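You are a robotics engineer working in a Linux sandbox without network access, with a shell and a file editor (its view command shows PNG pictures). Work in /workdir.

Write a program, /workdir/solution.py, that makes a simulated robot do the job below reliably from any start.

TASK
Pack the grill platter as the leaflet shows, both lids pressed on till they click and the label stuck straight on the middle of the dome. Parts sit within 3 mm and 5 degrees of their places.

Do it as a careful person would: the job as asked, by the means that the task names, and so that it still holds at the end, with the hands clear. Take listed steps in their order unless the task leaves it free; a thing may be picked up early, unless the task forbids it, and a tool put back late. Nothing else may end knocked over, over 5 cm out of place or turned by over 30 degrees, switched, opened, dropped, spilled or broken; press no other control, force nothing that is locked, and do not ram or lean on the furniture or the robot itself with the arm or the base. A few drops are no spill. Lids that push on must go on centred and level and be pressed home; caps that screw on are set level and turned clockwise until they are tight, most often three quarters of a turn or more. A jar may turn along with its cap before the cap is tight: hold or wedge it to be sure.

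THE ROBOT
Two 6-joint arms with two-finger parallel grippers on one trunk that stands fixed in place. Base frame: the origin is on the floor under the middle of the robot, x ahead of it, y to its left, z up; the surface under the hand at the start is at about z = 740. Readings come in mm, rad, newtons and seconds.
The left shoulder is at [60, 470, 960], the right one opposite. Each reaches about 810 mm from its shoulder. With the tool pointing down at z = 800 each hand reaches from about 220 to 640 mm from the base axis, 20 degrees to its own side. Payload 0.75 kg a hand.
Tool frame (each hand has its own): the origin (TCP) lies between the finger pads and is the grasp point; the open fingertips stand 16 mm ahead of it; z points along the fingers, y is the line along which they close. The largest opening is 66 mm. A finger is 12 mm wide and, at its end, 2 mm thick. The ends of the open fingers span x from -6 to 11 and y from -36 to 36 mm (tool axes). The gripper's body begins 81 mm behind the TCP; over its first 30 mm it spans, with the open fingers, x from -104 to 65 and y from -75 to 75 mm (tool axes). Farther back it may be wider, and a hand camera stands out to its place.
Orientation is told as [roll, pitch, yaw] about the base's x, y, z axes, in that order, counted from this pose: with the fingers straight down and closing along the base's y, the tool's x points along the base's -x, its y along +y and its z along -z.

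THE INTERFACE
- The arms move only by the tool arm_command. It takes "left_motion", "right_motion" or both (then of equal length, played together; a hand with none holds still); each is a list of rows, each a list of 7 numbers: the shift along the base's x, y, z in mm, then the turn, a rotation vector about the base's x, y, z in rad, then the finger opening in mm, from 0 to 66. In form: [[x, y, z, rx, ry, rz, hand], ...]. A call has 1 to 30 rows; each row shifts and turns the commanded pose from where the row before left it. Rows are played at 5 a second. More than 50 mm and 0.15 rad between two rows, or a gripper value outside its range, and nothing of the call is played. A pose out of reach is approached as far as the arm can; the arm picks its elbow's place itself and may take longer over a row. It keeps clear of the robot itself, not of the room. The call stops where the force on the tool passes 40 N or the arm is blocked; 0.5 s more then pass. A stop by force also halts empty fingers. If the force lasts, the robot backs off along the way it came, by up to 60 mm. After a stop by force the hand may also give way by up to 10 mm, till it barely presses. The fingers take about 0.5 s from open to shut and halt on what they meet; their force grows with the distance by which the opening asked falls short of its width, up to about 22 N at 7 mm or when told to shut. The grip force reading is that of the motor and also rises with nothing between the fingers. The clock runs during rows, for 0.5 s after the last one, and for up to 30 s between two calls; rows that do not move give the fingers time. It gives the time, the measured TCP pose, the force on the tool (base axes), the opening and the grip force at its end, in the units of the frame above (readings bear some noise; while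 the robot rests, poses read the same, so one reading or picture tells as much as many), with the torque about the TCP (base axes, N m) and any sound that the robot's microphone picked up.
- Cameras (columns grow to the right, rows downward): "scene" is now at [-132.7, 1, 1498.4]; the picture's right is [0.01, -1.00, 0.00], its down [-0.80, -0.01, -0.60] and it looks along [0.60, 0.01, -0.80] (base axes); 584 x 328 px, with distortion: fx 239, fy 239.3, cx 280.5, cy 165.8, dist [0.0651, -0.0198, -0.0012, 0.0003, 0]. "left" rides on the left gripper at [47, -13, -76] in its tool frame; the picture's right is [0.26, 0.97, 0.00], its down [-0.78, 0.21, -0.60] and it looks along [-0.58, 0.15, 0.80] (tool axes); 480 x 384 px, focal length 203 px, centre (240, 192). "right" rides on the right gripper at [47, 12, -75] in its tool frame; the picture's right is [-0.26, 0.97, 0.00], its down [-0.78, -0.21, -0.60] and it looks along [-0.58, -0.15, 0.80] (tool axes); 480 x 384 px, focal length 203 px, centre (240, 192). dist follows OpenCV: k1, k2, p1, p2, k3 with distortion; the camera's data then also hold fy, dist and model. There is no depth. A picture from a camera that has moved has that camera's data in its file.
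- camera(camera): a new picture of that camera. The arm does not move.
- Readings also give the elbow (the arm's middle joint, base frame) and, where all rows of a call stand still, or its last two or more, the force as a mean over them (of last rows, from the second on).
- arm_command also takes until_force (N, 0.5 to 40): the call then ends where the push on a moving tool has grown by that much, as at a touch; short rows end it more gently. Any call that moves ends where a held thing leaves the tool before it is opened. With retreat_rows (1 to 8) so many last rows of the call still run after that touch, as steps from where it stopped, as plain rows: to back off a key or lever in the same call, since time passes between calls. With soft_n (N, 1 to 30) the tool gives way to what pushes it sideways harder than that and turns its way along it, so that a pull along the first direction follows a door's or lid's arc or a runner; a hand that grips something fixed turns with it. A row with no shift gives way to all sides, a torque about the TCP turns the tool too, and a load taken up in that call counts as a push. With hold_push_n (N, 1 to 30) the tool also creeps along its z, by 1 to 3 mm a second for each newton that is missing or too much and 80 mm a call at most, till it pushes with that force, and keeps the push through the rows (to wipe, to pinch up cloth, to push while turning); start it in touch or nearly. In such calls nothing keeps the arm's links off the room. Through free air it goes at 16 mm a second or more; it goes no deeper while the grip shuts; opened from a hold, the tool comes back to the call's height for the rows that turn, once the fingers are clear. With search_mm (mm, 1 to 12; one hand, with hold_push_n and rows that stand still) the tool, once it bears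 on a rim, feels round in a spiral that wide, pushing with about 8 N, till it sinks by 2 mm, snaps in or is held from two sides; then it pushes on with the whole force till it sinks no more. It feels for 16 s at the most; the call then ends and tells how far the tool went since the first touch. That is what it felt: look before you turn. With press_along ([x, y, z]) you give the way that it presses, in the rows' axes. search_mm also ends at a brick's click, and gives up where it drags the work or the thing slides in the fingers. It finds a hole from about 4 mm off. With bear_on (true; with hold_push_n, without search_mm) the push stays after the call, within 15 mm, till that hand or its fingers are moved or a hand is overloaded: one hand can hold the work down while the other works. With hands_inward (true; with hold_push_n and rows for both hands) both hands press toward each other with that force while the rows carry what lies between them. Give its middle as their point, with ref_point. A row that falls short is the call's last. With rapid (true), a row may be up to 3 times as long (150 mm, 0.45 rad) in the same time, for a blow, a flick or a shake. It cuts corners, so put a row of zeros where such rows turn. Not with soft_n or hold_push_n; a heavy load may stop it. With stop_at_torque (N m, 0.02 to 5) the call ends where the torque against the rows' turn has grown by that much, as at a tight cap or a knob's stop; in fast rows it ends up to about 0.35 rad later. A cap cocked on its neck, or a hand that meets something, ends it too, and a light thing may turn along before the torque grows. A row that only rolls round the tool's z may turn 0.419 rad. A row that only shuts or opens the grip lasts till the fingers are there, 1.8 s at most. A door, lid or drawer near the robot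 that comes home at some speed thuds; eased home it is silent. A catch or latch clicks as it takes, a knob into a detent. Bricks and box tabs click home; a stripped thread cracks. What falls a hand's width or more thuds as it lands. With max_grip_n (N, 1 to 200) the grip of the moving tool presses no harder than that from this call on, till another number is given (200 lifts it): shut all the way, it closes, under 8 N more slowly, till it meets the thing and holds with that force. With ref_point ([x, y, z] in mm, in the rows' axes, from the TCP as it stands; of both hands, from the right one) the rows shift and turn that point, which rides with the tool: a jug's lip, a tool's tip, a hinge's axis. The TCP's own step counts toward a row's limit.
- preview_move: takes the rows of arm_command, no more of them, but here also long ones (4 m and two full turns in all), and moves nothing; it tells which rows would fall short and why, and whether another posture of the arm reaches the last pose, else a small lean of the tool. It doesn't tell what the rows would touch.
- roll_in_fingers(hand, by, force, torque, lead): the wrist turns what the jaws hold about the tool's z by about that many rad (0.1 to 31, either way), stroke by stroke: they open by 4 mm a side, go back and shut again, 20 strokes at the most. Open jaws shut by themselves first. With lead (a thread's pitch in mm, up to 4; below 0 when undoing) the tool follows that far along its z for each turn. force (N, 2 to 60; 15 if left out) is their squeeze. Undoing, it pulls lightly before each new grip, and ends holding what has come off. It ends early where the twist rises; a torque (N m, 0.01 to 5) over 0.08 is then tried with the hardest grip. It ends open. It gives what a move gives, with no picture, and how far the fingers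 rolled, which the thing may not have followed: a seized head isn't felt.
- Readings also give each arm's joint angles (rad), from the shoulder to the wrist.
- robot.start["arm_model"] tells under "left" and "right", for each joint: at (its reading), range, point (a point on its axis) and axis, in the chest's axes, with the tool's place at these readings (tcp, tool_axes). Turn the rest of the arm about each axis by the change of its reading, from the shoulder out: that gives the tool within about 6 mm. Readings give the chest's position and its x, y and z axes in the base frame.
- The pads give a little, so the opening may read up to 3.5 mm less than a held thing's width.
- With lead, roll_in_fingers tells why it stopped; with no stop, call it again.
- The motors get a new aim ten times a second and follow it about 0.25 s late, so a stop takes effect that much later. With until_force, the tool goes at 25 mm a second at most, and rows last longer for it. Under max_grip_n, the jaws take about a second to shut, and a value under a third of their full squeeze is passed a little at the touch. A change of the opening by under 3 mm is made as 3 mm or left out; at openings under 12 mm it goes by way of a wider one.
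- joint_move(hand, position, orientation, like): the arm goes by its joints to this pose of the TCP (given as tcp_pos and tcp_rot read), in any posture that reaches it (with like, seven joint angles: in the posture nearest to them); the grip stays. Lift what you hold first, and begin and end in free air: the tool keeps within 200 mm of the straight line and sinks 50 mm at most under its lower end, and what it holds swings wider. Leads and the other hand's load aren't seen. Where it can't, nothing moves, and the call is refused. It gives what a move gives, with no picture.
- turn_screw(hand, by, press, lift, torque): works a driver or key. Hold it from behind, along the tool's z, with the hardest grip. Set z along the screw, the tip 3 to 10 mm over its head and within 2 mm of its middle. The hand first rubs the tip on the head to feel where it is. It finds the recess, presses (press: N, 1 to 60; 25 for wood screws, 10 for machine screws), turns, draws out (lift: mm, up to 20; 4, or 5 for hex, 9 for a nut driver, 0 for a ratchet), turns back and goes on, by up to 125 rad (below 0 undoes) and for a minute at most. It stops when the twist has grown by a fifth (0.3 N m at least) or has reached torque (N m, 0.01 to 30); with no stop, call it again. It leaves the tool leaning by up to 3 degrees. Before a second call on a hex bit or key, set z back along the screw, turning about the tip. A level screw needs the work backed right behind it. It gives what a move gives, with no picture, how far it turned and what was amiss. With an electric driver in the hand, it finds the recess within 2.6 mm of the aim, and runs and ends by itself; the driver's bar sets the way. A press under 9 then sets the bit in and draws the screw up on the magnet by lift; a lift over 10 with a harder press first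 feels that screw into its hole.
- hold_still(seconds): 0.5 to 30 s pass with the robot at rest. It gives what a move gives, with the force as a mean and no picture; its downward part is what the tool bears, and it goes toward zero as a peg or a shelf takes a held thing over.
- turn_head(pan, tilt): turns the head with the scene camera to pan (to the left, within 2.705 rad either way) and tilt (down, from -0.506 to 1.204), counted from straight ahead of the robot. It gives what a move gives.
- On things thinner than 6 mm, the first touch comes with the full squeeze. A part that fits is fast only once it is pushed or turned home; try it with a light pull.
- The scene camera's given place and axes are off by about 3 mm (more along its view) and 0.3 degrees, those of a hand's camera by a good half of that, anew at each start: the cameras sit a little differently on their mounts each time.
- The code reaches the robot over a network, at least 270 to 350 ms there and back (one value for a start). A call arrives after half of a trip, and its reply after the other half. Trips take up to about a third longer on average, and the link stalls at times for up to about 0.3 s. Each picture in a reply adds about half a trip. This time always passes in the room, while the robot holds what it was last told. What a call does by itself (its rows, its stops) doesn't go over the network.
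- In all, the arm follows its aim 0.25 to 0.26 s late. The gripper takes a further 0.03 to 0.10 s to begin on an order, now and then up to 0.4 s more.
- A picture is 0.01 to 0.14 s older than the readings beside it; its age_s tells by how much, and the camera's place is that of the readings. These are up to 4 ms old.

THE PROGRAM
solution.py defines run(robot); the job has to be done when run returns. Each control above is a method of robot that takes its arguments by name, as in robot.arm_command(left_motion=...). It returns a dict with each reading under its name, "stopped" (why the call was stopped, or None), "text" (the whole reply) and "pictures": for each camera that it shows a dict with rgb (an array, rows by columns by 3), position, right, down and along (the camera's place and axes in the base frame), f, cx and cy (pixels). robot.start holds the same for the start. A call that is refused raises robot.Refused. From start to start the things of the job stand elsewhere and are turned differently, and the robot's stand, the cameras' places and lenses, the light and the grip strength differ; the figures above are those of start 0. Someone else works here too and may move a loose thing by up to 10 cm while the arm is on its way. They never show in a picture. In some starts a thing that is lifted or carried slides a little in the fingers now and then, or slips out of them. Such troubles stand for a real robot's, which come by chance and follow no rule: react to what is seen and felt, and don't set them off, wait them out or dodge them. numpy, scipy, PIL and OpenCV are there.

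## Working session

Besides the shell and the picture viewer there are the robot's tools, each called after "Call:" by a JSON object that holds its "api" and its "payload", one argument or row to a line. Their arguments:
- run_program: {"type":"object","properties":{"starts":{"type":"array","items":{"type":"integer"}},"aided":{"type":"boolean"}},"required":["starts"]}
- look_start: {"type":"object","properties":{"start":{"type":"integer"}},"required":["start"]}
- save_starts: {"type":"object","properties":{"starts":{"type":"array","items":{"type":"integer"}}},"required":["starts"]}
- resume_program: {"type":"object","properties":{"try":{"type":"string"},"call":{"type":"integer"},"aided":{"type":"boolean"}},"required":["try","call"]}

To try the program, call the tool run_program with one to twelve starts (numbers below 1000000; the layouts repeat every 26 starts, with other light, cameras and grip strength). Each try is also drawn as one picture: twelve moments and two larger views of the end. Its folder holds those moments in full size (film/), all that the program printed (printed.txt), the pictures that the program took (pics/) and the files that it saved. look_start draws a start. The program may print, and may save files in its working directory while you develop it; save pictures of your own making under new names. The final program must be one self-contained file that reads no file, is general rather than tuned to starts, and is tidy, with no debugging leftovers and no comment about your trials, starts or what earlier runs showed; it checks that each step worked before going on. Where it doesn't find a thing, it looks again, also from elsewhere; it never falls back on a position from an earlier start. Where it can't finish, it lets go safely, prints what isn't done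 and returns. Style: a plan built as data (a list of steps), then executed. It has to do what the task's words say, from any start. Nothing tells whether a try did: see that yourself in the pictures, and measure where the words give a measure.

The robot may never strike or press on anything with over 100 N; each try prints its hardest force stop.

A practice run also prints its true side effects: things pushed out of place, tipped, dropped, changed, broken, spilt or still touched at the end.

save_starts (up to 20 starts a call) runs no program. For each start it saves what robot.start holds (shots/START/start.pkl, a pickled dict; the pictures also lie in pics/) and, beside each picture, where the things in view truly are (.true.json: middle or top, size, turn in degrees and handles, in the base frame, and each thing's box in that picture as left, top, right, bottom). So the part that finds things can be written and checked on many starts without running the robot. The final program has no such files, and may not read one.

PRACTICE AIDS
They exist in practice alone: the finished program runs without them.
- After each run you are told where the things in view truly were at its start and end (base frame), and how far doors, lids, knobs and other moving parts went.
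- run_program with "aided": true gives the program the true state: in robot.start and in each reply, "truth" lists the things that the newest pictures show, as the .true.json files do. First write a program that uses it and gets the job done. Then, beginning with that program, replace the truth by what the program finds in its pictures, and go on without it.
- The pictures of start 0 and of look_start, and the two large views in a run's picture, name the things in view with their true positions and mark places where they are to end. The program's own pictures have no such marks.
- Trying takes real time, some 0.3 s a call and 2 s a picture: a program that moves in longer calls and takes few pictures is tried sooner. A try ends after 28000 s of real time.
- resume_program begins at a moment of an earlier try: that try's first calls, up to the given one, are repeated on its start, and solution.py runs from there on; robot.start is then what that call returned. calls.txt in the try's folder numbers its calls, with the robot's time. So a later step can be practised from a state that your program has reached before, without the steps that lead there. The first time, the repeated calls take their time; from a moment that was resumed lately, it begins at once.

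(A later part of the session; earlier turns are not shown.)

```bash
cd /workdir && cat src/c_things* src/d_vision*
```

```text
# ---------------------------------------------------------------- the things

def sausage_body():
    rings = []
    for x, r in ((10, 11.5), (30, 11.2), (43, 10.8), (48, 9.7), (51.5, 7.2), (55.3, 1.5)):
        ring = outline(r, r, r, 0, r / 4)[0]
        rings += [np.c_[np.full(len(ring), k * x), ring[:, 0], ring[:, 1] + 11.3] for k in (1, -1)]
    return np.vstack(rings)


TRAY_FLOOR, RING_RIM, SLOT_RIM = 3.6, 6.0, 9.2
PLAIN_POCKETS = [(-104, 70), (-104, -70), (104, 0)]
CHEESE_POCKETS = [(-104, 0), (104, 70), (104, -70)]
ROUND_POCKETS = PLAIN_POCKETS + CHEESE_POCKETS
LONG_POCKETS = [(0, y) for y in (86.5, -86.5, 50.7, -50.7)]


def tray_walls():
    """Edges of the tray's upright faces, which look darker than its level ones.

    Gives points, the way each face looks, and +1 where the face rises from the edge, -1 where it hangs.
    """
    walls = [((0, 0), 147.3, 107.2, 8, 2.8, -1, 1), ((0, 0), 152.1, 112.1, 9, 25.4, -1, -1)]
    for centre, inner in [(c, 28) for c in ROUND_POCKETS] + [((0, 0), 22.5)]:
        outer = inner + 4.4
        walls += [(centre, inner, inner, inner, TRAY_FLOOR, -1, 1), (centre, inner, inner, inner, 7.4, -1, -1),
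                  (centre, outer, outer, outer, 8.1, 1, -1), (centre, outer, outer, outer, TRAY_FLOOR, 1, 1)]
    for centre in LONG_POCKETS:
        walls += [(centre, 58.1, 13.4, 5, TRAY_FLOOR, -1, 1), (centre, 58.6, 14.1, 5, 10, -1, -1)]
    parts = []
    for centre, a, b, r, z, facing, rises in walls:
        points, normals = outline(a, b, r, z, 5)
        parts.append(np.c_[points + [*centre, 0], normals * facing, np.full(len(points), rises)])
    parts = np.vstack(parts)
    return parts[:, :3], parts[:, 3:6], parts[:, 6]


TRAY_WALLS = tray_walls()
PATTY = lathe((23, 0), (24.8, 3), (25.6, 8.5), (25, 14), (23.3, 17.5))
CHEESE = box(-16.6, 16.6, -16.6, 16.6, 17.5, 19.5) @ rot_z(0.35).T

DOME_TOP = 45.0
DOME_SEAT = frame((0, 0, 18.5))
LID_SEAT = frame((0, 0, 24))
DOME_RIBS = [box(x - 12, x + 12, -38, 38, DOME_TOP, 62) for x in (-99, 99)]
LABEL_ON_FEEDER = frame((0, -52.8, 75))
LABEL_PAPER, LABEL_BAND = box(-42.5, 42.5, -35, 20.5, 0, 0.1), box(-42.5, 42.5, 20.5, 35, 0, 0.1)

# Each kind: its convex body (origin under its middle) and the colour that sets it off.
KINDS = {
    "tray": (np.vstack([outline(159.8, 119.6, 20, 23.7, 3)[0], outline(159.8, 119.6, 20, 19, 3)[0],
                        outline(156, 116, 17, 26, 3)[0], outline(149, 109, 10, 0, 3)[0]]), "dark"),
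    "plain patty": (PATTY, "red"),
    "cheese patty": (np.vstack([PATTY, CHEESE]), "red"),
    "sausage": (sausage_body(), "red"),
    "butter cup": (lathe((20, 0), (24.5, 31), (24.5, 32)), "yellow"),
    "cup lid": (lathe((28, 0), (28, 10), (27, 11)), "green"),
    "feeder": (box(-58.8, 58.8, -54.2, 54.2, 0, 71.7), "dark"),
    "dome": (np.vstack([outline(165, 125, 22, 0)[0], outline(141.5, 101.5, 12, DOME_TOP)[0]]), "blue"),
    "label": (box(-42.5, 42.5, -35, 35, 0, 0.1), "white"),
    "patty board": (box(-130, 130, -95, 95, 0, 8), "light"),
    "sausage board": (box(-145, 145, -45, 45, 0, 8), "light"),
}

# The room that each kind takes, as rounded blocks: middle x, y, half sides, corner radius, top, wall if hollow.
BLOCKS = {
    "tray": [(0, 0, 150, 110, 10, TRAY_FLOOR, 0), (0, 0, 160, 120, 20, 26, 9)],
    "plain patty": [(0, 0, 26, 26, 26, 18, 0)],
    "cheese patty": [(0, 0, 26, 26, 26, 20, 0)],
    "sausage": [(0, 0, 55, 12, 12, 15, 0), (0, 0, 51, 8, 8, 23, 0)],
    "butter cup": [(0, 0, 24.5, 24.5, 24.5, 32, 0)],
    "cup lid": [(0, 0, 28, 28, 28, 11, 0)],
    "feeder": [(0, -4, 60, 60, 0, 75, 0)],
    "label": [(0, 0, 43, 36, 0, 1, 0)],
    "dome": [(0, 0, 165, 125, 22, 22, 0), (0, 0, 153, 113, 15, DOME_TOP, 0),
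             (-99, 0, 12, 38, 2, 62, 0), (99, 0, 12, 38, 2, 62, 0)],
    "patty board": [(0, 0, 130, 95, 0, 8, 0)],
    "sausage board": [(0, 0, 145, 45, 0, 8, 0)],
}
BUTTER = lathe((22.3, 31))

TIP = np.array([3.0, 0.0, 16.0])

# A finger, as two convex pieces, when shut; and its three edges that stand out in the hand's picture.
FINGER = (np.array([[9, 0, 16], [-3, 0, 16], [8, 2, 16], [-2, 2, 16], [-26, 4, -53], [-30, 30, -75],
                    [16, 0, -40], [18, 24, -40]], float),
          np.array([[26, 18, -42], [24, 4, -40], [34, 7, -56], [30, 24, -50], [-21, 6, -56], [-15, 5, -78],
                    [32, 6, -73], [20, 28, -73], [-30, 30, -78]], float))
FINGER_EDGES = (((-1.8, 0.2, 16.1), (-21.7, 5.6, -40.1), 24), ((-1, 0.1, 16.7), (7, 0.2, 16.9), 6),
                ((8.2, 2.8, 16.0), (14.6, 15.6, -14.8), 16))

# The rest of the hand: the fingers' rail, a rear housing and the motor as x, y and z ranges, and the camera.
HAND_BOXES = ((-20, 20, -75, 75, -103, -81), (-104, -28, -28, 28, -140, -103), (-32, 32, -36, 36, -215, -103))
HAND_CAMERA = np.array([(x, y, z) for x, z in ((55, -70), (65, -84), (50, -98), (38, -82)) for y in (-25, -8, 8, 25)])


def hand_shell():
    points = [HAND_CAMERA]
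    for ranges in HAND_BOXES:
        low, high = np.array(ranges[::2]), np.array(ranges[1::2])
        grid = np.array(list(itertools.product(*(np.linspace(a, b, (b - a) // 24 + 2) for a, b in zip(low, high)))))
        points.append(grid[((grid == low) | (grid == high)).any(1)])
    return np.vstack(points)


HAND_SHELL = hand_shell()


def finger_shell(gap):
    return np.array([(x, side * (gap / 2 + y), 16 - back) for back in (0, 4, 8, 13, 19, 27, 38, 52, 68)
                     for x in (-3 - back / 3, 3, 9 + back / 8 + max(0, back - 40) * 0.6)
                     for y in (0, 2 + back * 0.39) for side in (1, -1)])


def room_around(points, blocks):
    """Each point's distance from the nearest block, or from the table."""
    x, y, yaw, a, b, r, top, wall = blocks.T
    dx, dy = points[:, :1] - x, points[:, 1:2] - y
    beside = beyond_outline(dx * np.cos(yaw) + dy * np.sin(yaw), dy * np.cos(yaw) - dx * np.sin(yaw), a, b, r)
    beside = np.where(wall > 0, np.maximum(beside, -beside - wall), beside)
    above = points[:, 2:] - top
    room = np.where((beside > 0) & (above > 0), np.hypot(beside, above), np.maximum(beside, above))
    return np.minimum(room.min(1, initial=1000), points[:, 2] - TABLE)


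RESTING = np.array([1, 1, 0.02, 0.0002, 0.0002, 0.012])


class Thing:
    """Something on the table or in a hand; its frame is kept in the axes of whatever carries it."""

    def __init__(self, kind, belief):
        self.kind, self.belief = kind, belief
        self.body, self.colour = KINDS[kind]
        self.part = belief.add(np.ones(6))
        self.base = self.holder = self.pocket = self.origin = None
        self.lost = self.veiled = False
        self.flat_from = -math.inf

    def put(self, T, spread, holder=None, about=None):
        self.base, self.holder, self.lost = T, holder, False
        self.belief.reset(self.part, np.full(6, 1e-5))
        self.unsettle(spread, about)

    def unsettle(self, spread, about=None):
        """Allows that the thing has shifted, and turned about the fingers or another point."""
        if about is None:
            about = self.local[:3, 3] if self.holder is None else TIP
        lever = np.eye(6)
        lever[:3, 3:] = np.cross(self.local[:3, 3] - about, np.eye(3))
        self.belief.cov[self.part, self.part] += lever @ np.diag(np.square(spread)) @ lever.T

    def fix_to(self, other, seat):
        self.part, self.base, self.holder = other.part, other.base @ seat, None

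    @property
    def local(self):
        return nudged(self.base, self.belief.x[self.part])

    @property
    def pose(self):
        return self.local if self.holder is None else self.holder.pose @ self.local

    @property
    def place(self):
        return self.pose[:3, 3]

    def blocks(self):
        T = self.pose
        return [(*apply(T, [x, y, 0])[:2], yaw_of(T), a, b, r, T[2, 3] + top, wall)
                for x, y, a, b, r, top, wall in BLOCKS[self.kind]]


# ---------------------------------------------------------------- pictures

def sample(image, uv, mode=cv2.INTER_LINEAR, outside=0):
    uv = np.asarray(uv, np.float32)
    flat = uv.reshape(-1, 1, 2) if uv.ndim != 3 else uv
    if flat.size == 0:
        return np.zeros(uv.shape[:-1] + image.shape[2:], image.dtype)
    parts = [cv2.remap(image, flat[k:k + 30000], None, mode, borderValue=outside) for k in range(0, len(flat), 30000)]
    return np.concatenate(parts).reshape(uv.shape[:-1] + image.shape[2:])


class View:
    """A picture, its camera, and maps of the colours that the things are told by."""

    def __init__(self, picture, pose=None):
        self.focus = np.array([picture["f"], picture.get("fy", picture["f"])], float)
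        self.centre = np.array([picture["cx"], picture["cy"]], float)
        self.lens = picture.get("dist")
        axes = np.array([picture["right"], picture["down"], picture["along"]], float).T
        self.pose = frame(picture["position"], axes) if pose is None else pose
        rgb = picture["rgb"].astype(np.float32)
        self.size = np.array(rgb.shape[1::-1])
        pixels = rgb.reshape(-1, 3)[::7]
        grey = pixels[(pixels.min(1) > 70) & (pixels.max(1) < 245) & (pixels.max(1) < 1.5 * pixels.min(1))]
        cast = np.median(grey / grey.mean(1, keepdims=True), 0) if len(grey) > 200 else np.ones(3, np.float32)
        self.rgb = rgb / cast
        r, g, b = cv2.split(cv2.GaussianBlur(self.rgb, (0, 0), 0.6))
        light = (r + g + b) / 3
        self.maps = {
            "red": (r - np.minimum(g, b)) / 70,
            "yellow": (np.minimum(r, g) - b) / 35,
            "green": (g - np.maximum(r, b)) / 35,
            "dark": np.clip((140 - light) / 100, 0, 1),
            "shade": -np.log(light + 8) * 1.5,
            "light": light / 100,
            "white": cv2.morphologyEx(np.minimum(g, b), cv2.MORPH_CLOSE, np.ones((7, 7))) / 100,
        }
        blue = cv2.GaussianBlur((b - r) / light.clip(60), (0, 0), 1.0)
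        grain = np.median(np.abs(blue[2:] - blue[:-2])[light[2:] > 80]) if light.max() > 90 else 1
        self.maps["blue"] = blue * 0.06 / max(grain, 0.002)
        self.hidden = np.zeros(rgb.shape[:2], np.uint8)

    def project(self, P):
        X = (P - self.pose[:3, 3]) @ self.pose[:3, :3]
        xy = X[..., :2] / np.maximum(X[..., 2:], 1)
        if self.lens is not None:
            k1, k2, p1, p2, k3 = self.lens
            x, y = xy[..., :1], xy[..., 1:]
            r2 = np.minimum(x * x + y * y, 2.6)
            xy = xy * (1 + r2 * (k1 + r2 * (k2 + r2 * k3))) + np.concatenate(
                [2 * p1 * x * y + p2 * (r2 + 2 * x * x), 2 * p2 * x * y + p1 * (r2 + 2 * y * y)], -1)
        return self.centre + self.focus * xy, X[..., 2]

    def within(self, uv, margin=2):
        return np.all((uv >= margin) & (uv <= self.size - 1 - margin), -1)

    def cover(self, mask, vertices, value=1):
        """Paints a convex body's shape into a mask."""
        uv, depth = self.project(vertices)
        if (depth > 3).sum() > 2:
            hull = cv2.convexHull(np.clip(uv[depth > 3] * 4, -20000, 20000).astype(np.int32))
            cv2.fillConvexPoly(mask, hull, value, shift=2)

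    def silhouette(self, vertices, step=3.0):
        """Points along a convex body's outline, with the outward normals in the picture."""
        uv, depth = self.project(vertices)
        ahead = depth > 15
        if ahead.sum() < 3:
            return np.zeros((0, 3)), np.zeros((0, 2))
        vertices, uv, depth = vertices[ahead], uv[ahead], depth[ahead]
        a = cv2.convexHull(uv.astype(np.float32), returnPoints=False)[:, 0]
        b = np.roll(a, -1)
        side = uv[b] - uv[a]
        length = np.linalg.norm(side, axis=1) + 1e-9
        ends = np.r_[0, np.cumsum(length)]
        along = np.arange(step / 2, ends[-1], step)
        k = np.searchsorted(ends, along) - 1
        t = (along - ends[k]) / length[k]
        t = t * depth[a[k]] / (t * depth[a[k]] + (1 - t) * depth[b[k]])
        points = vertices[a[k]] + (vertices[b[k]] - vertices[a[k]]) * t[:, None]
        normals = np.c_[side[k, 1], -side[k, 0]] / length[k, None]
        if ((uv[a[k]] - uv.mean(0)) * normals).sum() < 0:
            normals = -normals
        whole = ahead.all() | (np.linalg.norm(vertices[b[k]] - vertices[a[k]], axis=1) < 12)
        return points[whole], normals[whole]

    def across(self, points, tangents, toward):
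        """Normals in the picture of lines through points, on the side of the given directions."""
        uv = self.project(points)[0]
        d = self.project(points + 0.2 * tangents)[0] - uv
        n = np.c_[d[:, 1], -d[:, 0]] / (np.linalg.norm(d, axis=1, keepdims=True) + 1e-9)
        reach = ((self.project(points + toward)[0] - uv) * n).sum(1)
        return n * np.sign(reach)[:, None], np.abs(reach)

    def find_edges(self, colour, points, normals, span, hidden, least):
        """Looks along each normal for the place where a colour ends.

        Gives the pixels, which points could be looked at, and which of them showed an edge.
        """
        uv = self.project(points)[0]
        t = np.arange(-span - 1.5, span + 1.6, 0.5)
        line = uv[:, None] + normals[:, None] * t[None, :, None]
        sideways = normals[:, None, ::-1] * [1, -1]
        values = np.mean([sample(self.maps[colour], line + k * sideways)
                          for k in ((-3, 0, 3) if colour == "blue" else (0,))], 0)
        blocked = (sample(hidden, line, cv2.INTER_NEAREST, 1) > 0) | ~self.within(line, 1)
        fall = np.where(blocked[:, :-4] | blocked[:, 4:], 0, values[:, :-4] - values[:, 4:])
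        t = t[2:-2]
        k = np.clip((fall * (1 - 0.5 * (t / (span + 1)) ** 2)).argmax(1), 1, len(t) - 2)
        a, b, c = (fall[np.arange(len(uv)), k + j] for j in (-1, 0, 1))
        offset = t[k] + 0.5 * np.clip(0.5 * (a - c) / np.minimum(a - 2 * b + c, -1e-6), -1, 1)
        middle = len(t) // 2 + 2
        open_ = ~blocked[:, middle - 3:middle + 4].any(1)
        return uv + normals * offset[:, None], open_, open_ & (b > least) & (a > 0) & (c > 0)


def grown(mask, by):
    return cv2.dilate(mask, np.ones((2 * by + 1, 2 * by + 1), np.uint8))


def finger_pieces(gap):
    return [(piece + [0, gap / 2, 0]) * [1, k, 1] for piece in FINGER for k in (1, -1)]


def arm_mask(view, arm):
    """Where an arm and its hand stand in a picture."""
    mask = np.zeros_like(view.hidden)
    tool, joints, _ = arm.chain.links(arm.q + arm.error(arm.q))
    for piece in [box(*ranges) for ranges in HAND_BOXES] + [HAND_CAMERA] + finger_pieces(arm.gap):
        view.cover(mask, apply(tool, piece))
    for a, b in ((joints[0] - 120 * UP, joints[0]), (joints[0], joints[2]), (joints[2], joints[3])):
        for t in np.linspace(0, 1, 9):
            view.cover(mask, box(-42, 42, -42, 42, -42, 42) + a + (b - a) * t)
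    return grown(mask, 4)


def thing_edges(view, thing, span):
    """The edges that a thing should show, in groups of (colour, points, normals, share of full weight)."""
    T = thing.pose
    if thing.kind == "dome":
        return [("blue", *view.silhouette(apply(T, thing.body)), 0.5)] + [
            (thing.colour, *view.silhouette(apply(T, rib)), 1) for rib in DOME_RIBS]
    if thing.kind == "label":
        eye = apply(inv(T), view.pose[:3, 3])
        faces = (("white", LABEL_PAPER), ("red", LABEL_BAND)) if eye[2] > 0.25 * norm(eye) else ()
        return [(colour, points[flat], normals[flat], 1) for colour, face in faces
                for points, normals in [view.silhouette(apply(T, face))]
                for flat in [apply(inv(T), points)[:, 0] > thing.flat_from]]
    if thing.kind == "butter cup":
        return [("yellow", *view.silhouette(apply(T, BUTTER)), 1)]
    if thing.kind == "cheese patty":
        points, normals = view.silhouette(apply(T, PATTY))
        covered = np.zeros_like(view.hidden)
        view.cover(covered, apply(T, CHEESE))
        bare = sample(grown(covered, 2), view.project(points)[0], cv2.INTER_NEAREST) == 0
        return [("red", points[bare], normals[bare], 1), ("yellow", *view.silhouette(apply(T, CHEESE)), 1)]
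    groups = [(thing.colour, *view.silhouette(apply(T, thing.body)), 2 if thing.kind == "tray" else 1)]
    if thing.kind == "tray" and span <= 4 and not thing.veiled:
        points, facing, rises = TRAY_WALLS
        sight = apply(inv(T), view.pose[:3, 3]) - points
        sight /= np.linalg.norm(sight, axis=1, keepdims=True)
        at_rim = points + sight * ((26 - points[:, 2]) / np.maximum(sight[:, 2], 0.01))[:, None]
        shows = ((sight * facing).sum(1) > 0.15) & (
            (points[:, 2] > 20) | (np.abs(at_rim[:, :2]) < [150, 110]).all(1))
        points, facing, rises = apply(T, points[shows]), facing[shows] @ T[:3, :3].T, rises[shows]
        normals, width = view.across(points, np.cross(facing, UP), -UP * rises[:, None])
        groups.append(("shade", points[width > 0.25], normals[width > 0.25], 4))
    return groups


def finger_edges(view, arm):
    T, groups = arm.pose, []
    for k in (1, -1):
        for a, b, count in FINGER_EDGES:
            a, b = ((np.array(v) + [0, arm.gap / 2, 0]) * [1, k, 1] for v in (a, b))
            points = apply(T, a + (b - a) * np.linspace(0.08, 0.9, count)[:, None])
            inside = apply(T, [0, k * (arm.gap / 2 + 4), -10])
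            groups.append((points, -view.across(points, np.tile(T[:3, :3] @ (b - a), (count, 1)) / 20,
                                                (inside - points) * 0.05)[0]))
    return [("dark", np.vstack([g[0] for g in groups]), np.vstack([g[1] for g in groups]), 2)]


class Fit:
    """Fits the believed world to one picture of a hand's camera, by the things' edges."""

    def __init__(self, arm, view, things):
        self.arm, self.view, self.belief = arm, view, arm.belief
        self.things = things
        self.prior = self.belief.x.copy()
        self.certainty = np.linalg.inv(self.belief.cov)
        self.information = self.certainty
        self.support = {}

    def mask_for(self, thing):
        """Where the fingers, the other arm and nearer things hide a thing."""
        eye = self.view.pose[:3, 3]
        mask = np.zeros_like(self.view.hidden)
        for other in self.things:
            if other is not thing and other.kind not in ("tray", "dome") and thing.kind not in ("label", "dome") and (
                    thing.kind == "tray" or other.kind == "label" or norm(other.place - eye) < norm(thing.place - eye)):
                self.view.cover(mask, apply(other.pose, other.body))
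            if other.kind == "dome" and thing.veiled:
                for rib in DOME_RIBS:
                    self.view.cover(mask, apply(other.pose, rib))
        return grown(mask, 3) | self.view.hidden

    def measure(self, thing, span):
        view, found, looked = self.view, [], 0
        if thing is None:
            groups, hidden = finger_edges(view, self.arm), np.zeros_like(view.hidden)
        else:
            groups = thing_edges(view, thing, span)
            groups = [(c, P[k], n[k], share) for c, P, n, share in groups
                      for k in [view.within(view.project(P)[0]) & (view.project(P)[1] > 15)] if k.sum() > 3]
            hidden = self.mask_for(thing) if groups else None
        carrier = self.arm.pose if thing is None else thing.pose
        least = 0.06 if thing is not None and thing.veiled else 0.15
        for colour, points, normals, share in groups:
            pixels, open_, seen = view.find_edges(colour, points, normals, span, hidden, least)
            looked += open_.sum()
            if seen.sum() > 3:
                found.append((apply(inv(carrier), points[seen]), normals[seen], pixels[seen], share,
                              0.55 if colour == "red" else 0.1))
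        return found, looked

    def residuals(self, thing, local, normals, pixels):
        """How far the edges lie from the model, and how that changes with the belief."""
        arm, view = self.arm, self.view
        tool, eye, axes = arm.pose, view.pose[:3, 3], view.pose[:3, :3]
        carrier = tool if thing is None else thing.pose
        points = apply(carrier, local)
        uv, depth = view.project(points)
        pull = np.c_[normals * view.focus, -(normals * (uv - view.centre)).sum(1)] @ axes.T / depth[:, None]

        def by_motion(about, R=np.eye(3)):
            return np.c_[pull @ R, np.cross(points - about, pull) @ R]

        J = np.zeros((len(points), len(self.prior)))
        J[:, arm.mount] = -by_motion(eye, tool[:3, :3])
        holder = arm if thing is None else thing.holder
        if thing is not None:
            J[:, thing.part] = by_motion(carrier[:3, 3], np.eye(3) if holder is None else holder.pose[:3, :3])
        for mover, sign in ((arm, -1), (holder, 1)):
            if mover is not None and holder is not arm:
                by_joints = sign * by_motion(eye) @ mover.chain.jacobian(mover.q + mover.error(mover.q), eye)
                J[:, mover.offset] += by_joints
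                J[:, mover.wobble] += by_joints
        return ((pixels - uv) * normals).sum(1), J, view.focus[0] / depth

    def refine(self, subjects, spans):
        for span in spans:
            self.view.pose = self.arm.camera
            measured = [(thing, *self.measure(thing, span)) for thing in subjects]
            scale = max(span / 4, 0.6)
            for _ in range(3):
                H, b = self.certainty.copy(), self.certainty @ (self.prior - self.belief.x)
                for thing, found, looked in measured:
                    agreeing = 0
                    for local, normals, pixels, share, lumps in found:
                        r, J, zoom = self.residuals(thing, local, normals, pixels)
                        rough = zoom * lumps
                        stray = r - np.clip(np.median(r), -0.7, 0.7)
                        w = min(1, 20 * share / len(r)) / (scale ** 2 + rough ** 2 + stray ** 2)
                        # All of an outline's edges may lie a little too far out or in.
                        common, total = J.T @ w, w.sum() + 1 / (0.4 ** 2 + np.mean(rough) ** 2)
                        H += J.T @ (J * w[:, None]) - np.outer(common, common) / total
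                        b += J.T @ (w * r) - common * (w @ r) / total
                        agreeing += int((np.abs(r) < np.hypot(1.6, 2.2 * rough)).sum())
                    self.support[thing] = (agreeing, int(looked))
                self.belief.x += np.linalg.solve(H, b)
                self.information = H
                self.view.pose = self.arm.camera

    def agrees(self, thing, least=12, share=0.55):
        agreeing, looked = self.support.get(thing, (0, 0))
        return agreeing >= least and agreeing >= share * looked

    def denies(self, thing):
        agreeing, looked = self.support.get(thing, (0, 0))
        return looked >= 10 and agreeing < 0.35 * looked

    def undo(self):
        self.belief.x = self.prior.copy()
        self.information = self.certainty
        self.view.pose = self.arm.camera

    def keep(self):
        self.belief.cov = np.linalg.inv(self.information)
```

```bash
cd /workdir && cat src/e_find* src/f_world*
```

```text
# ---------------------------------------------------------------- finding things

CELL = 3.0
GRID = np.stack(np.meshgrid(np.arange(190, 860, CELL), np.arange(-560, 830, CELL), indexing="ij"), -1)
FOOD = ("plain patty", "cheese patty", "sausage", "butter cup")
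COUNTS = {"tray": 1, "feeder": 1, "patty board": 1, "sausage board": 1, "plain patty": 3, "cheese patty": 3,
          "sausage": 4, "butter cup": 1, "cup lid": 1, "dome": 1}


def distances(point):
    return np.linalg.norm(GRID - point[:2], axis=-1)


def from_above(view, image, height):
    """An image of a view, laid on the level plane so high over the table; hidden cells are not a number."""
    uv, depth = view.project(np.dstack([GRID, np.full(GRID.shape[:2], TABLE + height)]))
    hidden = (sample(view.hidden, uv, cv2.INTER_NEAREST, 1) > 0) | (depth < 40)
    return np.where(hidden, np.nan, sample(image.astype(np.float32), uv)).astype(np.float32)


def band(top, yaw, a, b, r, inner, outer, middle=(0, 0)):
    """For every cell, the mean over a band along a rounded rectangle's outline, if half of it shows."""
    n = int((math.hypot(a, b) + max(outer, 0) + norm(middle)) / CELL) + 1
    cells = np.stack(np.meshgrid(*[np.arange(-n, n + 1) * CELL] * 2, indexing="ij"), -1) @ rot_z(yaw)[:2, :2]
    d = beyond_outline(cells[..., 0] - middle[0], cells[..., 1] - middle[1], a, b, r)
    weights = (np.clip((d - inner) / CELL + 0.5, 0, 1) * np.clip((outer - d) / CELL + 0.5, 0, 1)).astype(np.float32)
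    sums = cv2.filter2D(np.dstack([np.nan_to_num(top), np.isfinite(top).astype(np.float32)]), -1,
                        weights / weights.sum(), borderType=cv2.BORDER_CONSTANT)
    return np.where(sums[..., 1] > 0.5, sums[..., 0] / np.maximum(sums[..., 1], 0.5), np.nan)


def contrast(top, yaw, a, b, r, depth, middle=(0, 0)):
    """How much more of a colour lies just inside a rounded rectangle than just outside it."""
    return band(top, yaw, a, b, r, -depth, -2, middle) - band(top, yaw, a, b, r, 3, 11, middle)


def best_places(score_at, period, step, least, count=1, a=24, b=24):
    """The best-scoring middles and turns, as (score, x, y, yaw)."""
    yaws = np.arange(0, period, step)
    scores = np.nan_to_num(np.array([score_at(yaw) for yaw in yaws]), nan=-1)
    found = []
    for _ in range(count):
        at = np.array(np.unravel_index(scores.argmax(), scores.shape))
        peak = scores[tuple(at)]
        if peak < least:
            break
        near = scores[np.ix_(*[(k + np.arange(-1, 2)) % n for k, n in zip(at, scores.shape)])]
        lines = [np.moveaxis(near, axis, 0).max((1, 2)) for axis in range(3)]
        fine = [np.clip(0.5 * (u - w) / min(u - 2 * v + w, -1e-6), -0.5, 0.5) for u, v, w in lines]
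        middle = GRID[at[1], at[2]] + np.array(fine[1:]) * CELL
        found.append((peak, *middle, yaws[at[0]] + fine[0] * step * (len(yaws) > 2)))
        x, y = np.moveaxis((GRID - middle) @ rot_z(found[-1][3])[:2, :2], -1, 0)
        scores[:, beyond_outline(x, y, 1.8 * a, 1.8 * b, 1.8 * b) < 0] = -1
    return found


class Search:
    """Looks for the kinds of things in one view, by their colours and their shapes as seen from above."""

    def __init__(self, view):
        self.view = view
        light = view.maps["light"]
        self.brightness = light / np.nanmedian(from_above(view, light, 0))
        self.dark = np.clip((0.75 - self.brightness) / 0.3, 0, 1)
        red, yellow = (view.maps[colour] / light.clip(0.7) for colour in ("red", "yellow"))
        self.cheese = yellow / red.clip(0.3)
        self.butter = np.clip(yellow * 3 - 0.3, 0, 1) * (red < 0.8 * yellow) * (yellow < 1.4)
        self.meat = np.clip(red * 3 - 0.3, 0, 1) * (1 - self.butter)
        self.known = {}

    def discs(self, image, height, radius, least, count=1, where=1):
        top = from_above(self.view, image, height)
        return best_places(lambda _: contrast(top, 0, radius, radius, radius, radius) * where, 1, 1, least, count)

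    def slabs(self, image, height, a, b, r, depth, least, step=0.087, count=1, where=1):
        top = from_above(self.view, image, height)
        return best_places(lambda yaw: contrast(top, yaw, a, b, r, depth) * where, math.pi, step, least, count, a, b)

    def shows(self, point):
        """Whether the view has a clear sight of a place and its surroundings."""
        uv = self.view.project(point + outline(40, 40, 40, 10, 15)[0])[0]
        return not sample(self.view.hidden, uv, cv2.INTER_NEAREST, 1).any()

    def where_food_may_lie(self):
        """Not on the leaflet's pictures, and not on the red band of the label."""
        where = GRID[..., 0] < 680
        for _, x, y, yaw in self.places("feeder"):
            stripe = apply(frame((x, y, TABLE), rot_z(yaw)) @ LABEL_ON_FEEDER, [0, 27, 0])
            sight = stripe - self.view.pose[:3, 3]
            where &= distances(stripe + sight * (TABLE + 19 - stripe[2]) / sight[2]) > 45
        return where

    def places(self, kind):
        """The places of a kind, as (score, x, y, yaw)."""
            self.known[kind] = self.look_for(kind)
        return self.known[kind]

    def look_for(self, kind):
        view = self.view
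        if kind == "tray":
            return self.slabs(self.dark, 20, 161, 121, 20, 14, 0.5)
        if kind == "patty":
            return self.discs(self.meat, 19, 27, 0.65, 6, self.where_food_may_lie())
        if kind.endswith("patty"):
            cheese = from_above(view, self.cheese, 21)
            return [p for p in self.places("patty")
                    if (np.nanmean(cheese[distances(p[1:]) < 12]) > 0.7) == (kind == "cheese patty")]
        if kind == "sausage":
            return self.slabs(self.meat, 19, 55, 12.5, 12, 12, 0.6, 0.174, 4, self.where_food_may_lie())
        if kind == "butter cup":
            return self.discs(self.butter, 31, 22, 0.45)
        if kind == "cup lid":
            return self.discs(np.clip(view.maps["green"] * 1.5 - 0.2, 0, 1), 8, 29, 0.5)
        if kind.endswith("board"):
            goods = np.array(self.places(kind.split()[0])).reshape(-1, 4)[:, 1:3]
            if len(goods) < 3:
                return []
            row = np.linalg.svd(goods - goods.mean(0))[2][0]
            top, near = from_above(view, np.clip(self.brightness * 4 - 4, 0, 1), 8), distances(goods.mean(0)) < 45
            return best_places(lambda yaw: contrast(top, yaw, *BLOCKS[kind][0][2:4], 1, 10) * near * (
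                abs(rot_z(yaw)[:2, 0] @ row) > 0.9), math.pi, 0.087, 0.1)
        if kind == "feeder":
            lid, stripe, paper = (from_above(view, image, 75) for image in (
                self.dark * (1 - self.meat), self.meat, (1 - self.dark) * (1 - self.meat)))
            y = LABEL_ON_FEEDER[1, 3]
            return best_places(lambda yaw: (
                band(lid, yaw, 54, 32, 1, -40, 0, (0, 20)) * band(paper, yaw, 40, 24, 1, -40, 0, (0, y - 8))
                * band(stripe, yaw, 40, 7, 1, -40, 0, (0, y + 27))), 2 * math.pi, 0.131, 0.42)
        # The clear dome shows by its two ribs, which are a little lighter than what lies round them.
        top = from_above(view, np.log(self.brightness + 0.03), 55)
        around = cv2.medianBlur((np.nan_to_num(top) * 80 + 128).clip(0, 255).astype(np.uint8), 31)
        relief = top - (around.astype(np.float32) - 128) / 80
        relief = np.where(np.abs(relief) > 0.3, -0.05, relief.clip(-0.05, 0.08))
        return best_places(lambda yaw: np.minimum(*(
            band(relief, yaw, 11, 38, 1, -12, -1, (x, 0)) - band(np.abs(relief), yaw, 11, 38, 1, 7, 20, (x, 0))
            for x in (-100, 100))), math.pi, 0.087, 0.025)


# ---------------------------------------------------------------- the world

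HEAD_TURNS = ((0.15, 0.85), (0.45, 0.8), (-0.2, 0.8))
NARROW, WIDE, WIDEST = (7, 4, 2.5, 2), (12, 7, 4, 2.5, 2), (30, 20, 12, 7, 4, 2.5, 2)


def lose(thing, how):
    thing.lost = True
    return Trouble(f"the {thing.kind} {how}")


def aimed(eye, target):
    """The tool's frame with which a hand's camera, from the eye, has the target below the fingertips."""
    dip = math.atan2(eye[2] - target[2], norm(eye[:2] - target[:2]))
    R = leaning(bearing(eye, target), math.pi / 2 - dip - 0.35)
    return frame(eye - R @ [47, 0, -76], R)


class World:
    """The robot and what it knows of the things around it."""

    def __init__(self, robot):
        self.link, self.belief = Link(robot), Belief()
        self.left, self.right = (Arm(self.link, name, self.belief) for name in ("left", "right"))
        self.arms = (self.left, self.right)
        self.things = []
        for arm in self.arms:
            fit = Fit(arm, View(robot.start["pictures"][arm.name], arm.camera), [])
            fit.refine([None], (14, 9, 5, 3, 2))
            fit.keep()

    def all(self, kind):
        return [thing for thing in self.things if thing.kind == kind]

    def the(self, kind):
        if not self.all(kind):
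            raise Trouble(f"no {kind} is in sight")
        return self.all(kind)[0]

    def other(self, arm):
        return self.right if arm is self.left else self.left

    def contents(self):
        """Whatever lies in or on the tray."""
        return [thing for tray in self.all("tray") for thing in self.things
                if thing is not tray and thing.holder is None
                and (np.abs(apply(inv(tray.pose), thing.place)[:2]) < [150, 110]).all()]

    def unsettle_tray(self, spread):
        """Allows that the tray has been nudged, with all that is in it."""
        parts = {thing.part.start for thing in self.contents() + [self.the("tray")]}
        for axis in (0, 1):
            self.belief.share([part + axis for part in parts], spread)
        for thing in self.contents() + [self.the("tray")]:
            thing.unsettle(RESTING * spread * 0.3)

    def blocks(self, *without):
        return np.array([block for thing in self.things if thing.holder is None and thing not in without
                         for block in thing.blocks()]).reshape(-1, 8)

    # ---- looking

    def view_from(self, arm):
        picture = self.link.picture(arm.name)
        for each in self.arms:
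            each.read()
            keep = fading(each.q - each.seen_at)
            self.belief.loosen(each.wobble, WOBBLE * math.sqrt(1 - keep ** 2) + 1e-5, keep)
            each.seen_at = each.q
        view = View(picture, arm.camera)
        for piece in finger_pieces(arm.gap):
            view.cover(view.hidden, apply(arm.pose, piece))
        view.hidden = grown(view.hidden, 3)
        view.hidden |= arm_mask(view, self.other(arm))
        return view

    def look(self, arm, spans=WIDE):
        """Takes a picture with a hand's camera and brings the belief into line with it."""
        return self.fit_to(arm, self.view_from(arm), spans)

    def fit_to(self, arm, view, spans):
        for tray, dome in zip(self.all("tray"), self.all("dome")):
            covered = norm(dome.place[:2] - tray.place[:2]) < 60
            tray.colour, dome.colour = ("shade", "light") if covered else ("dark", "blue")
            for thing in self.contents() + [tray]:
                thing.veiled = covered and thing.kind not in ("dome", "label")
        subjects = [thing for thing in self.things if "board" not in thing.kind and not thing.lost]
        fit = Fit(arm, view, subjects)
        fit.refine(subjects, spans)
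        amiss = [thing for thing in subjects if fit.denies(thing)]
        if amiss:
            fit.undo()
            fit.refine([thing for thing in subjects if thing not in amiss], spans)
        fit.keep()
        return fit

    def look_at(self, arm, target, distance=240, spans=WIDE):
        """Brings a hand's camera to that distance from a point, on its own arm's side, and looks."""
        back = rot_z(bearing(target, arm.chain.shoulder))[:, 0]
        for slope in np.radians([65, 55, 45, 35, 25]):
            T = aimed(target + distance * (back * math.cos(slope) + UP * math.sin(slope)), target)
            if strain(arm, T) < 3:
                break
        self.travel(arm, T)
        return self.look(arm, spans)

    # ---- finding

    def wanting(self):
        return [kind for kind, count in COUNTS.items() if sum(not thing.lost for thing in self.all(kind)) < count]

    def look_round(self, pan, tilt):
        self.link.call("turn_head", pan=pan, tilt=tilt)
        view = View(self.link.picture("scene"))
        for arm in self.arms:
            view.hidden |= arm_mask(view, arm)
        self.take_stock(Search(view))

    def survey(self):
        """Finds whatever is not known or has been moved: with the head's camera, then with the hands'."""
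        if any(arm.held for arm in self.arms):
            self.look_round(*HEAD_TURNS[0])
            if not self.wanting():
                return
        for arm in self.arms:
            self.rest(arm)
        for turn in HEAD_TURNS:
            self.look_round(*turn)
            if not self.wanting():
                return
        for arm in self.arms:
            for y in (0, 220, 440):
                if self.wanting() and not arm.held:
                    self.look_at(arm, np.array([480, y * arm.chain.side, TABLE]), 330)
                    self.take_stock(Search(self.view_from(arm)))
            self.rest(arm)
        if set(self.wanting()) - {"patty board", "sausage board"}:
            raise Trouble("not found: " + ", ".join(self.wanting()))

    def take_stock(self, search):
        """Pairs what a search finds with the things known, and takes up what is new or lies elsewhere."""
        errors, news, contents = [], [], self.contents()
        for kind, count in COUNTS.items():
            known = self.all(kind)
            if known and ("board" in kind or all(thing.holder for thing in known)):
                continue
            found, astray = [place[1:] for place in search.places(kind)], []
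            for thing in known:
                if thing.holder is None:
                    nearest = min(found, key=lambda place: norm(thing.place[:2] - place[:2]), default=None)
                    if not thing.lost and nearest and norm(thing.place[:2] - nearest[:2]) < 24:
                        found.remove(nearest)
                        errors.append(thing.place[:2] - nearest[:2])
                    elif thing.lost or (thing not in contents and search.shows(thing.place)):
                        astray.append(thing)
            for thing in sorted(astray, key=lambda thing: not thing.lost)[:len(found)]:
                nearest = min(found, key=lambda place: norm(thing.place[:2] - place[:2]))
                found.remove(nearest)
                news.append((thing, nearest))
            news += [(Thing(kind, self.belief), place) for place in found[:count - len(known)]]
        shift = np.median(errors, 0) if len(errors) > 2 else np.zeros(2)
        for thing, (x, y, yaw) in news:
            self.settle(thing, np.array([x, y]) + shift, yaw)
        if len(errors) <= 2:
            for axis in (0, 1):
                self.belief.share([thing.part.start + axis for thing, _ in news], 7.0)

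    def settle(self, thing, middle, yaw):
        """Takes a thing to rest at a place, on whatever lies there."""
        new, height = thing.base is None, TABLE
        for support in self.things:
            if support.kind in ("tray", "patty board", "sausage board") and thing.kind in FOOD + ("cup lid",):
                _, _, a, b, r, top, _ = BLOCKS[support.kind][0]
                if beyond_outline(*apply(inv(support.pose), [*middle, 0])[:2], a, b, r) < 0:
                    height = TABLE + top
        if thing.kind == "tray":
            yaw = wrap(yaw + math.pi / 2, math.pi) - math.pi / 2
        elif thing.kind.endswith("patty"):
            yaw = yaw_of((self.all("patty board") + [self.left])[0].pose if new else thing.pose)
        T = frame([*middle, height], rot_z(yaw))
        if thing.kind == "tray" and not new:
            for inside, moved in [(inside, T @ inv(thing.pose) @ inside.pose) for inside in self.contents()]:
                inside.put(moved, RESTING * [5, 5, 1, 1, 1, 2])
        fallen = not new and thing.kind in FOOD + ("cup lid",)
        thing.put(T, [5, 5, 3, 0.08, 0.08, 0.06] if fallen else RESTING * [4, 4, 1, 1, 1, 4])
        if new:
            self.things.append(thing)
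        if thing.kind == "feeder":
            if new:
                self.things.append(Thing("label", self.belief))
            if self.the("label").origin is None:
                self.the("label").put(T @ LABEL_ON_FEEDER, [6, 6, 0.5, 0.01, 0.01, 0.06])

    # ---- getting about

    def shell(self, arm, gap):
        """Points on the hand and on what it holds, in the tool's frame."""
        parts = [HAND_SHELL, finger_shell(gap)]
        if arm.held:
            parts.append(apply(arm.held.local, arm.held.body[::max(1, len(arm.held.body) // 60)]))
        return np.vstack(parts)

    def travel(self, arm, T, room=25.0, pace=40):
        """Takes the tool to a frame in free air, by the joints, rising over whatever is in the way."""
        goal = arm.joints_for(T)
        if not arm.chain.allows(goal, 0.02):
            raise Trouble(f"the {arm.name} arm's joints don't allow {np.round(T[:3, 3])}")
        count = int(np.abs(goal - arm.q).max() / 0.06) + 2
        path = [arm.q + (goal - arm.q) * k / count for k in range(count + 1)]
        shell, blocks = self.shell(arm, max(arm.gap, arm.opening)), self.blocks()
        poses = [arm.chain.tool(q + arm.error(q)) for q in path]
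        ends = [min(room, room_around(apply(poses[k], shell), blocks).min()) for k in (0, -1)]
        lifts = np.zeros(count + 1)
        for k in range(1, count):
            needed = min(room, ends[0] + 12 * k, ends[1] + 12 * (count - k))
            while room_around(apply(poses[k], shell) + UP * lifts[k], blocks).min() < needed - 1:
                lifts[k] += 5
        apart = np.abs(np.subtract.outer(np.arange(count + 1), np.arange(count + 1)))
        lifts = np.maximum(0, (lifts - 6 * np.maximum(apart - 1, 0)).max(1) * lifts.any())
        lifts[-1] = 0
        for k in np.nonzero(lifts)[0]:
            rise = np.linalg.lstsq(arm.chain.jacobian(path[k], poses[k][:3, 3])[:, 1:3][:3], UP, rcond=None)[0]
            raised = arm.chain.solve(shifted(arm.chain.tool(path[k]), UP * lifts[k]), path[k])
            near = raised is not None and np.abs(raised - path[k]).max() < 0.6
            path[k] = raised if near else path[k] + np.r_[0, np.clip(rise * lifts[k], -0.3, 0.3), 0, 0, 0]
        arm.follow(path[1:], pace)

    def rest(self, arm):
        """Takes an arm out of the way of the other one and of the head's camera."""
        side = arm.chain.side
        T = frame((270, 470 * side, 1060), leaning(-0.2 * side, 0.3))
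        if norm(arm.miss(T)) > 60:
            self.travel(arm, T, 40)

    def rise(self, arm, by, pace=15):
        arm.line_to(shifted(arm.pose, UP * by), pace=pace)
```

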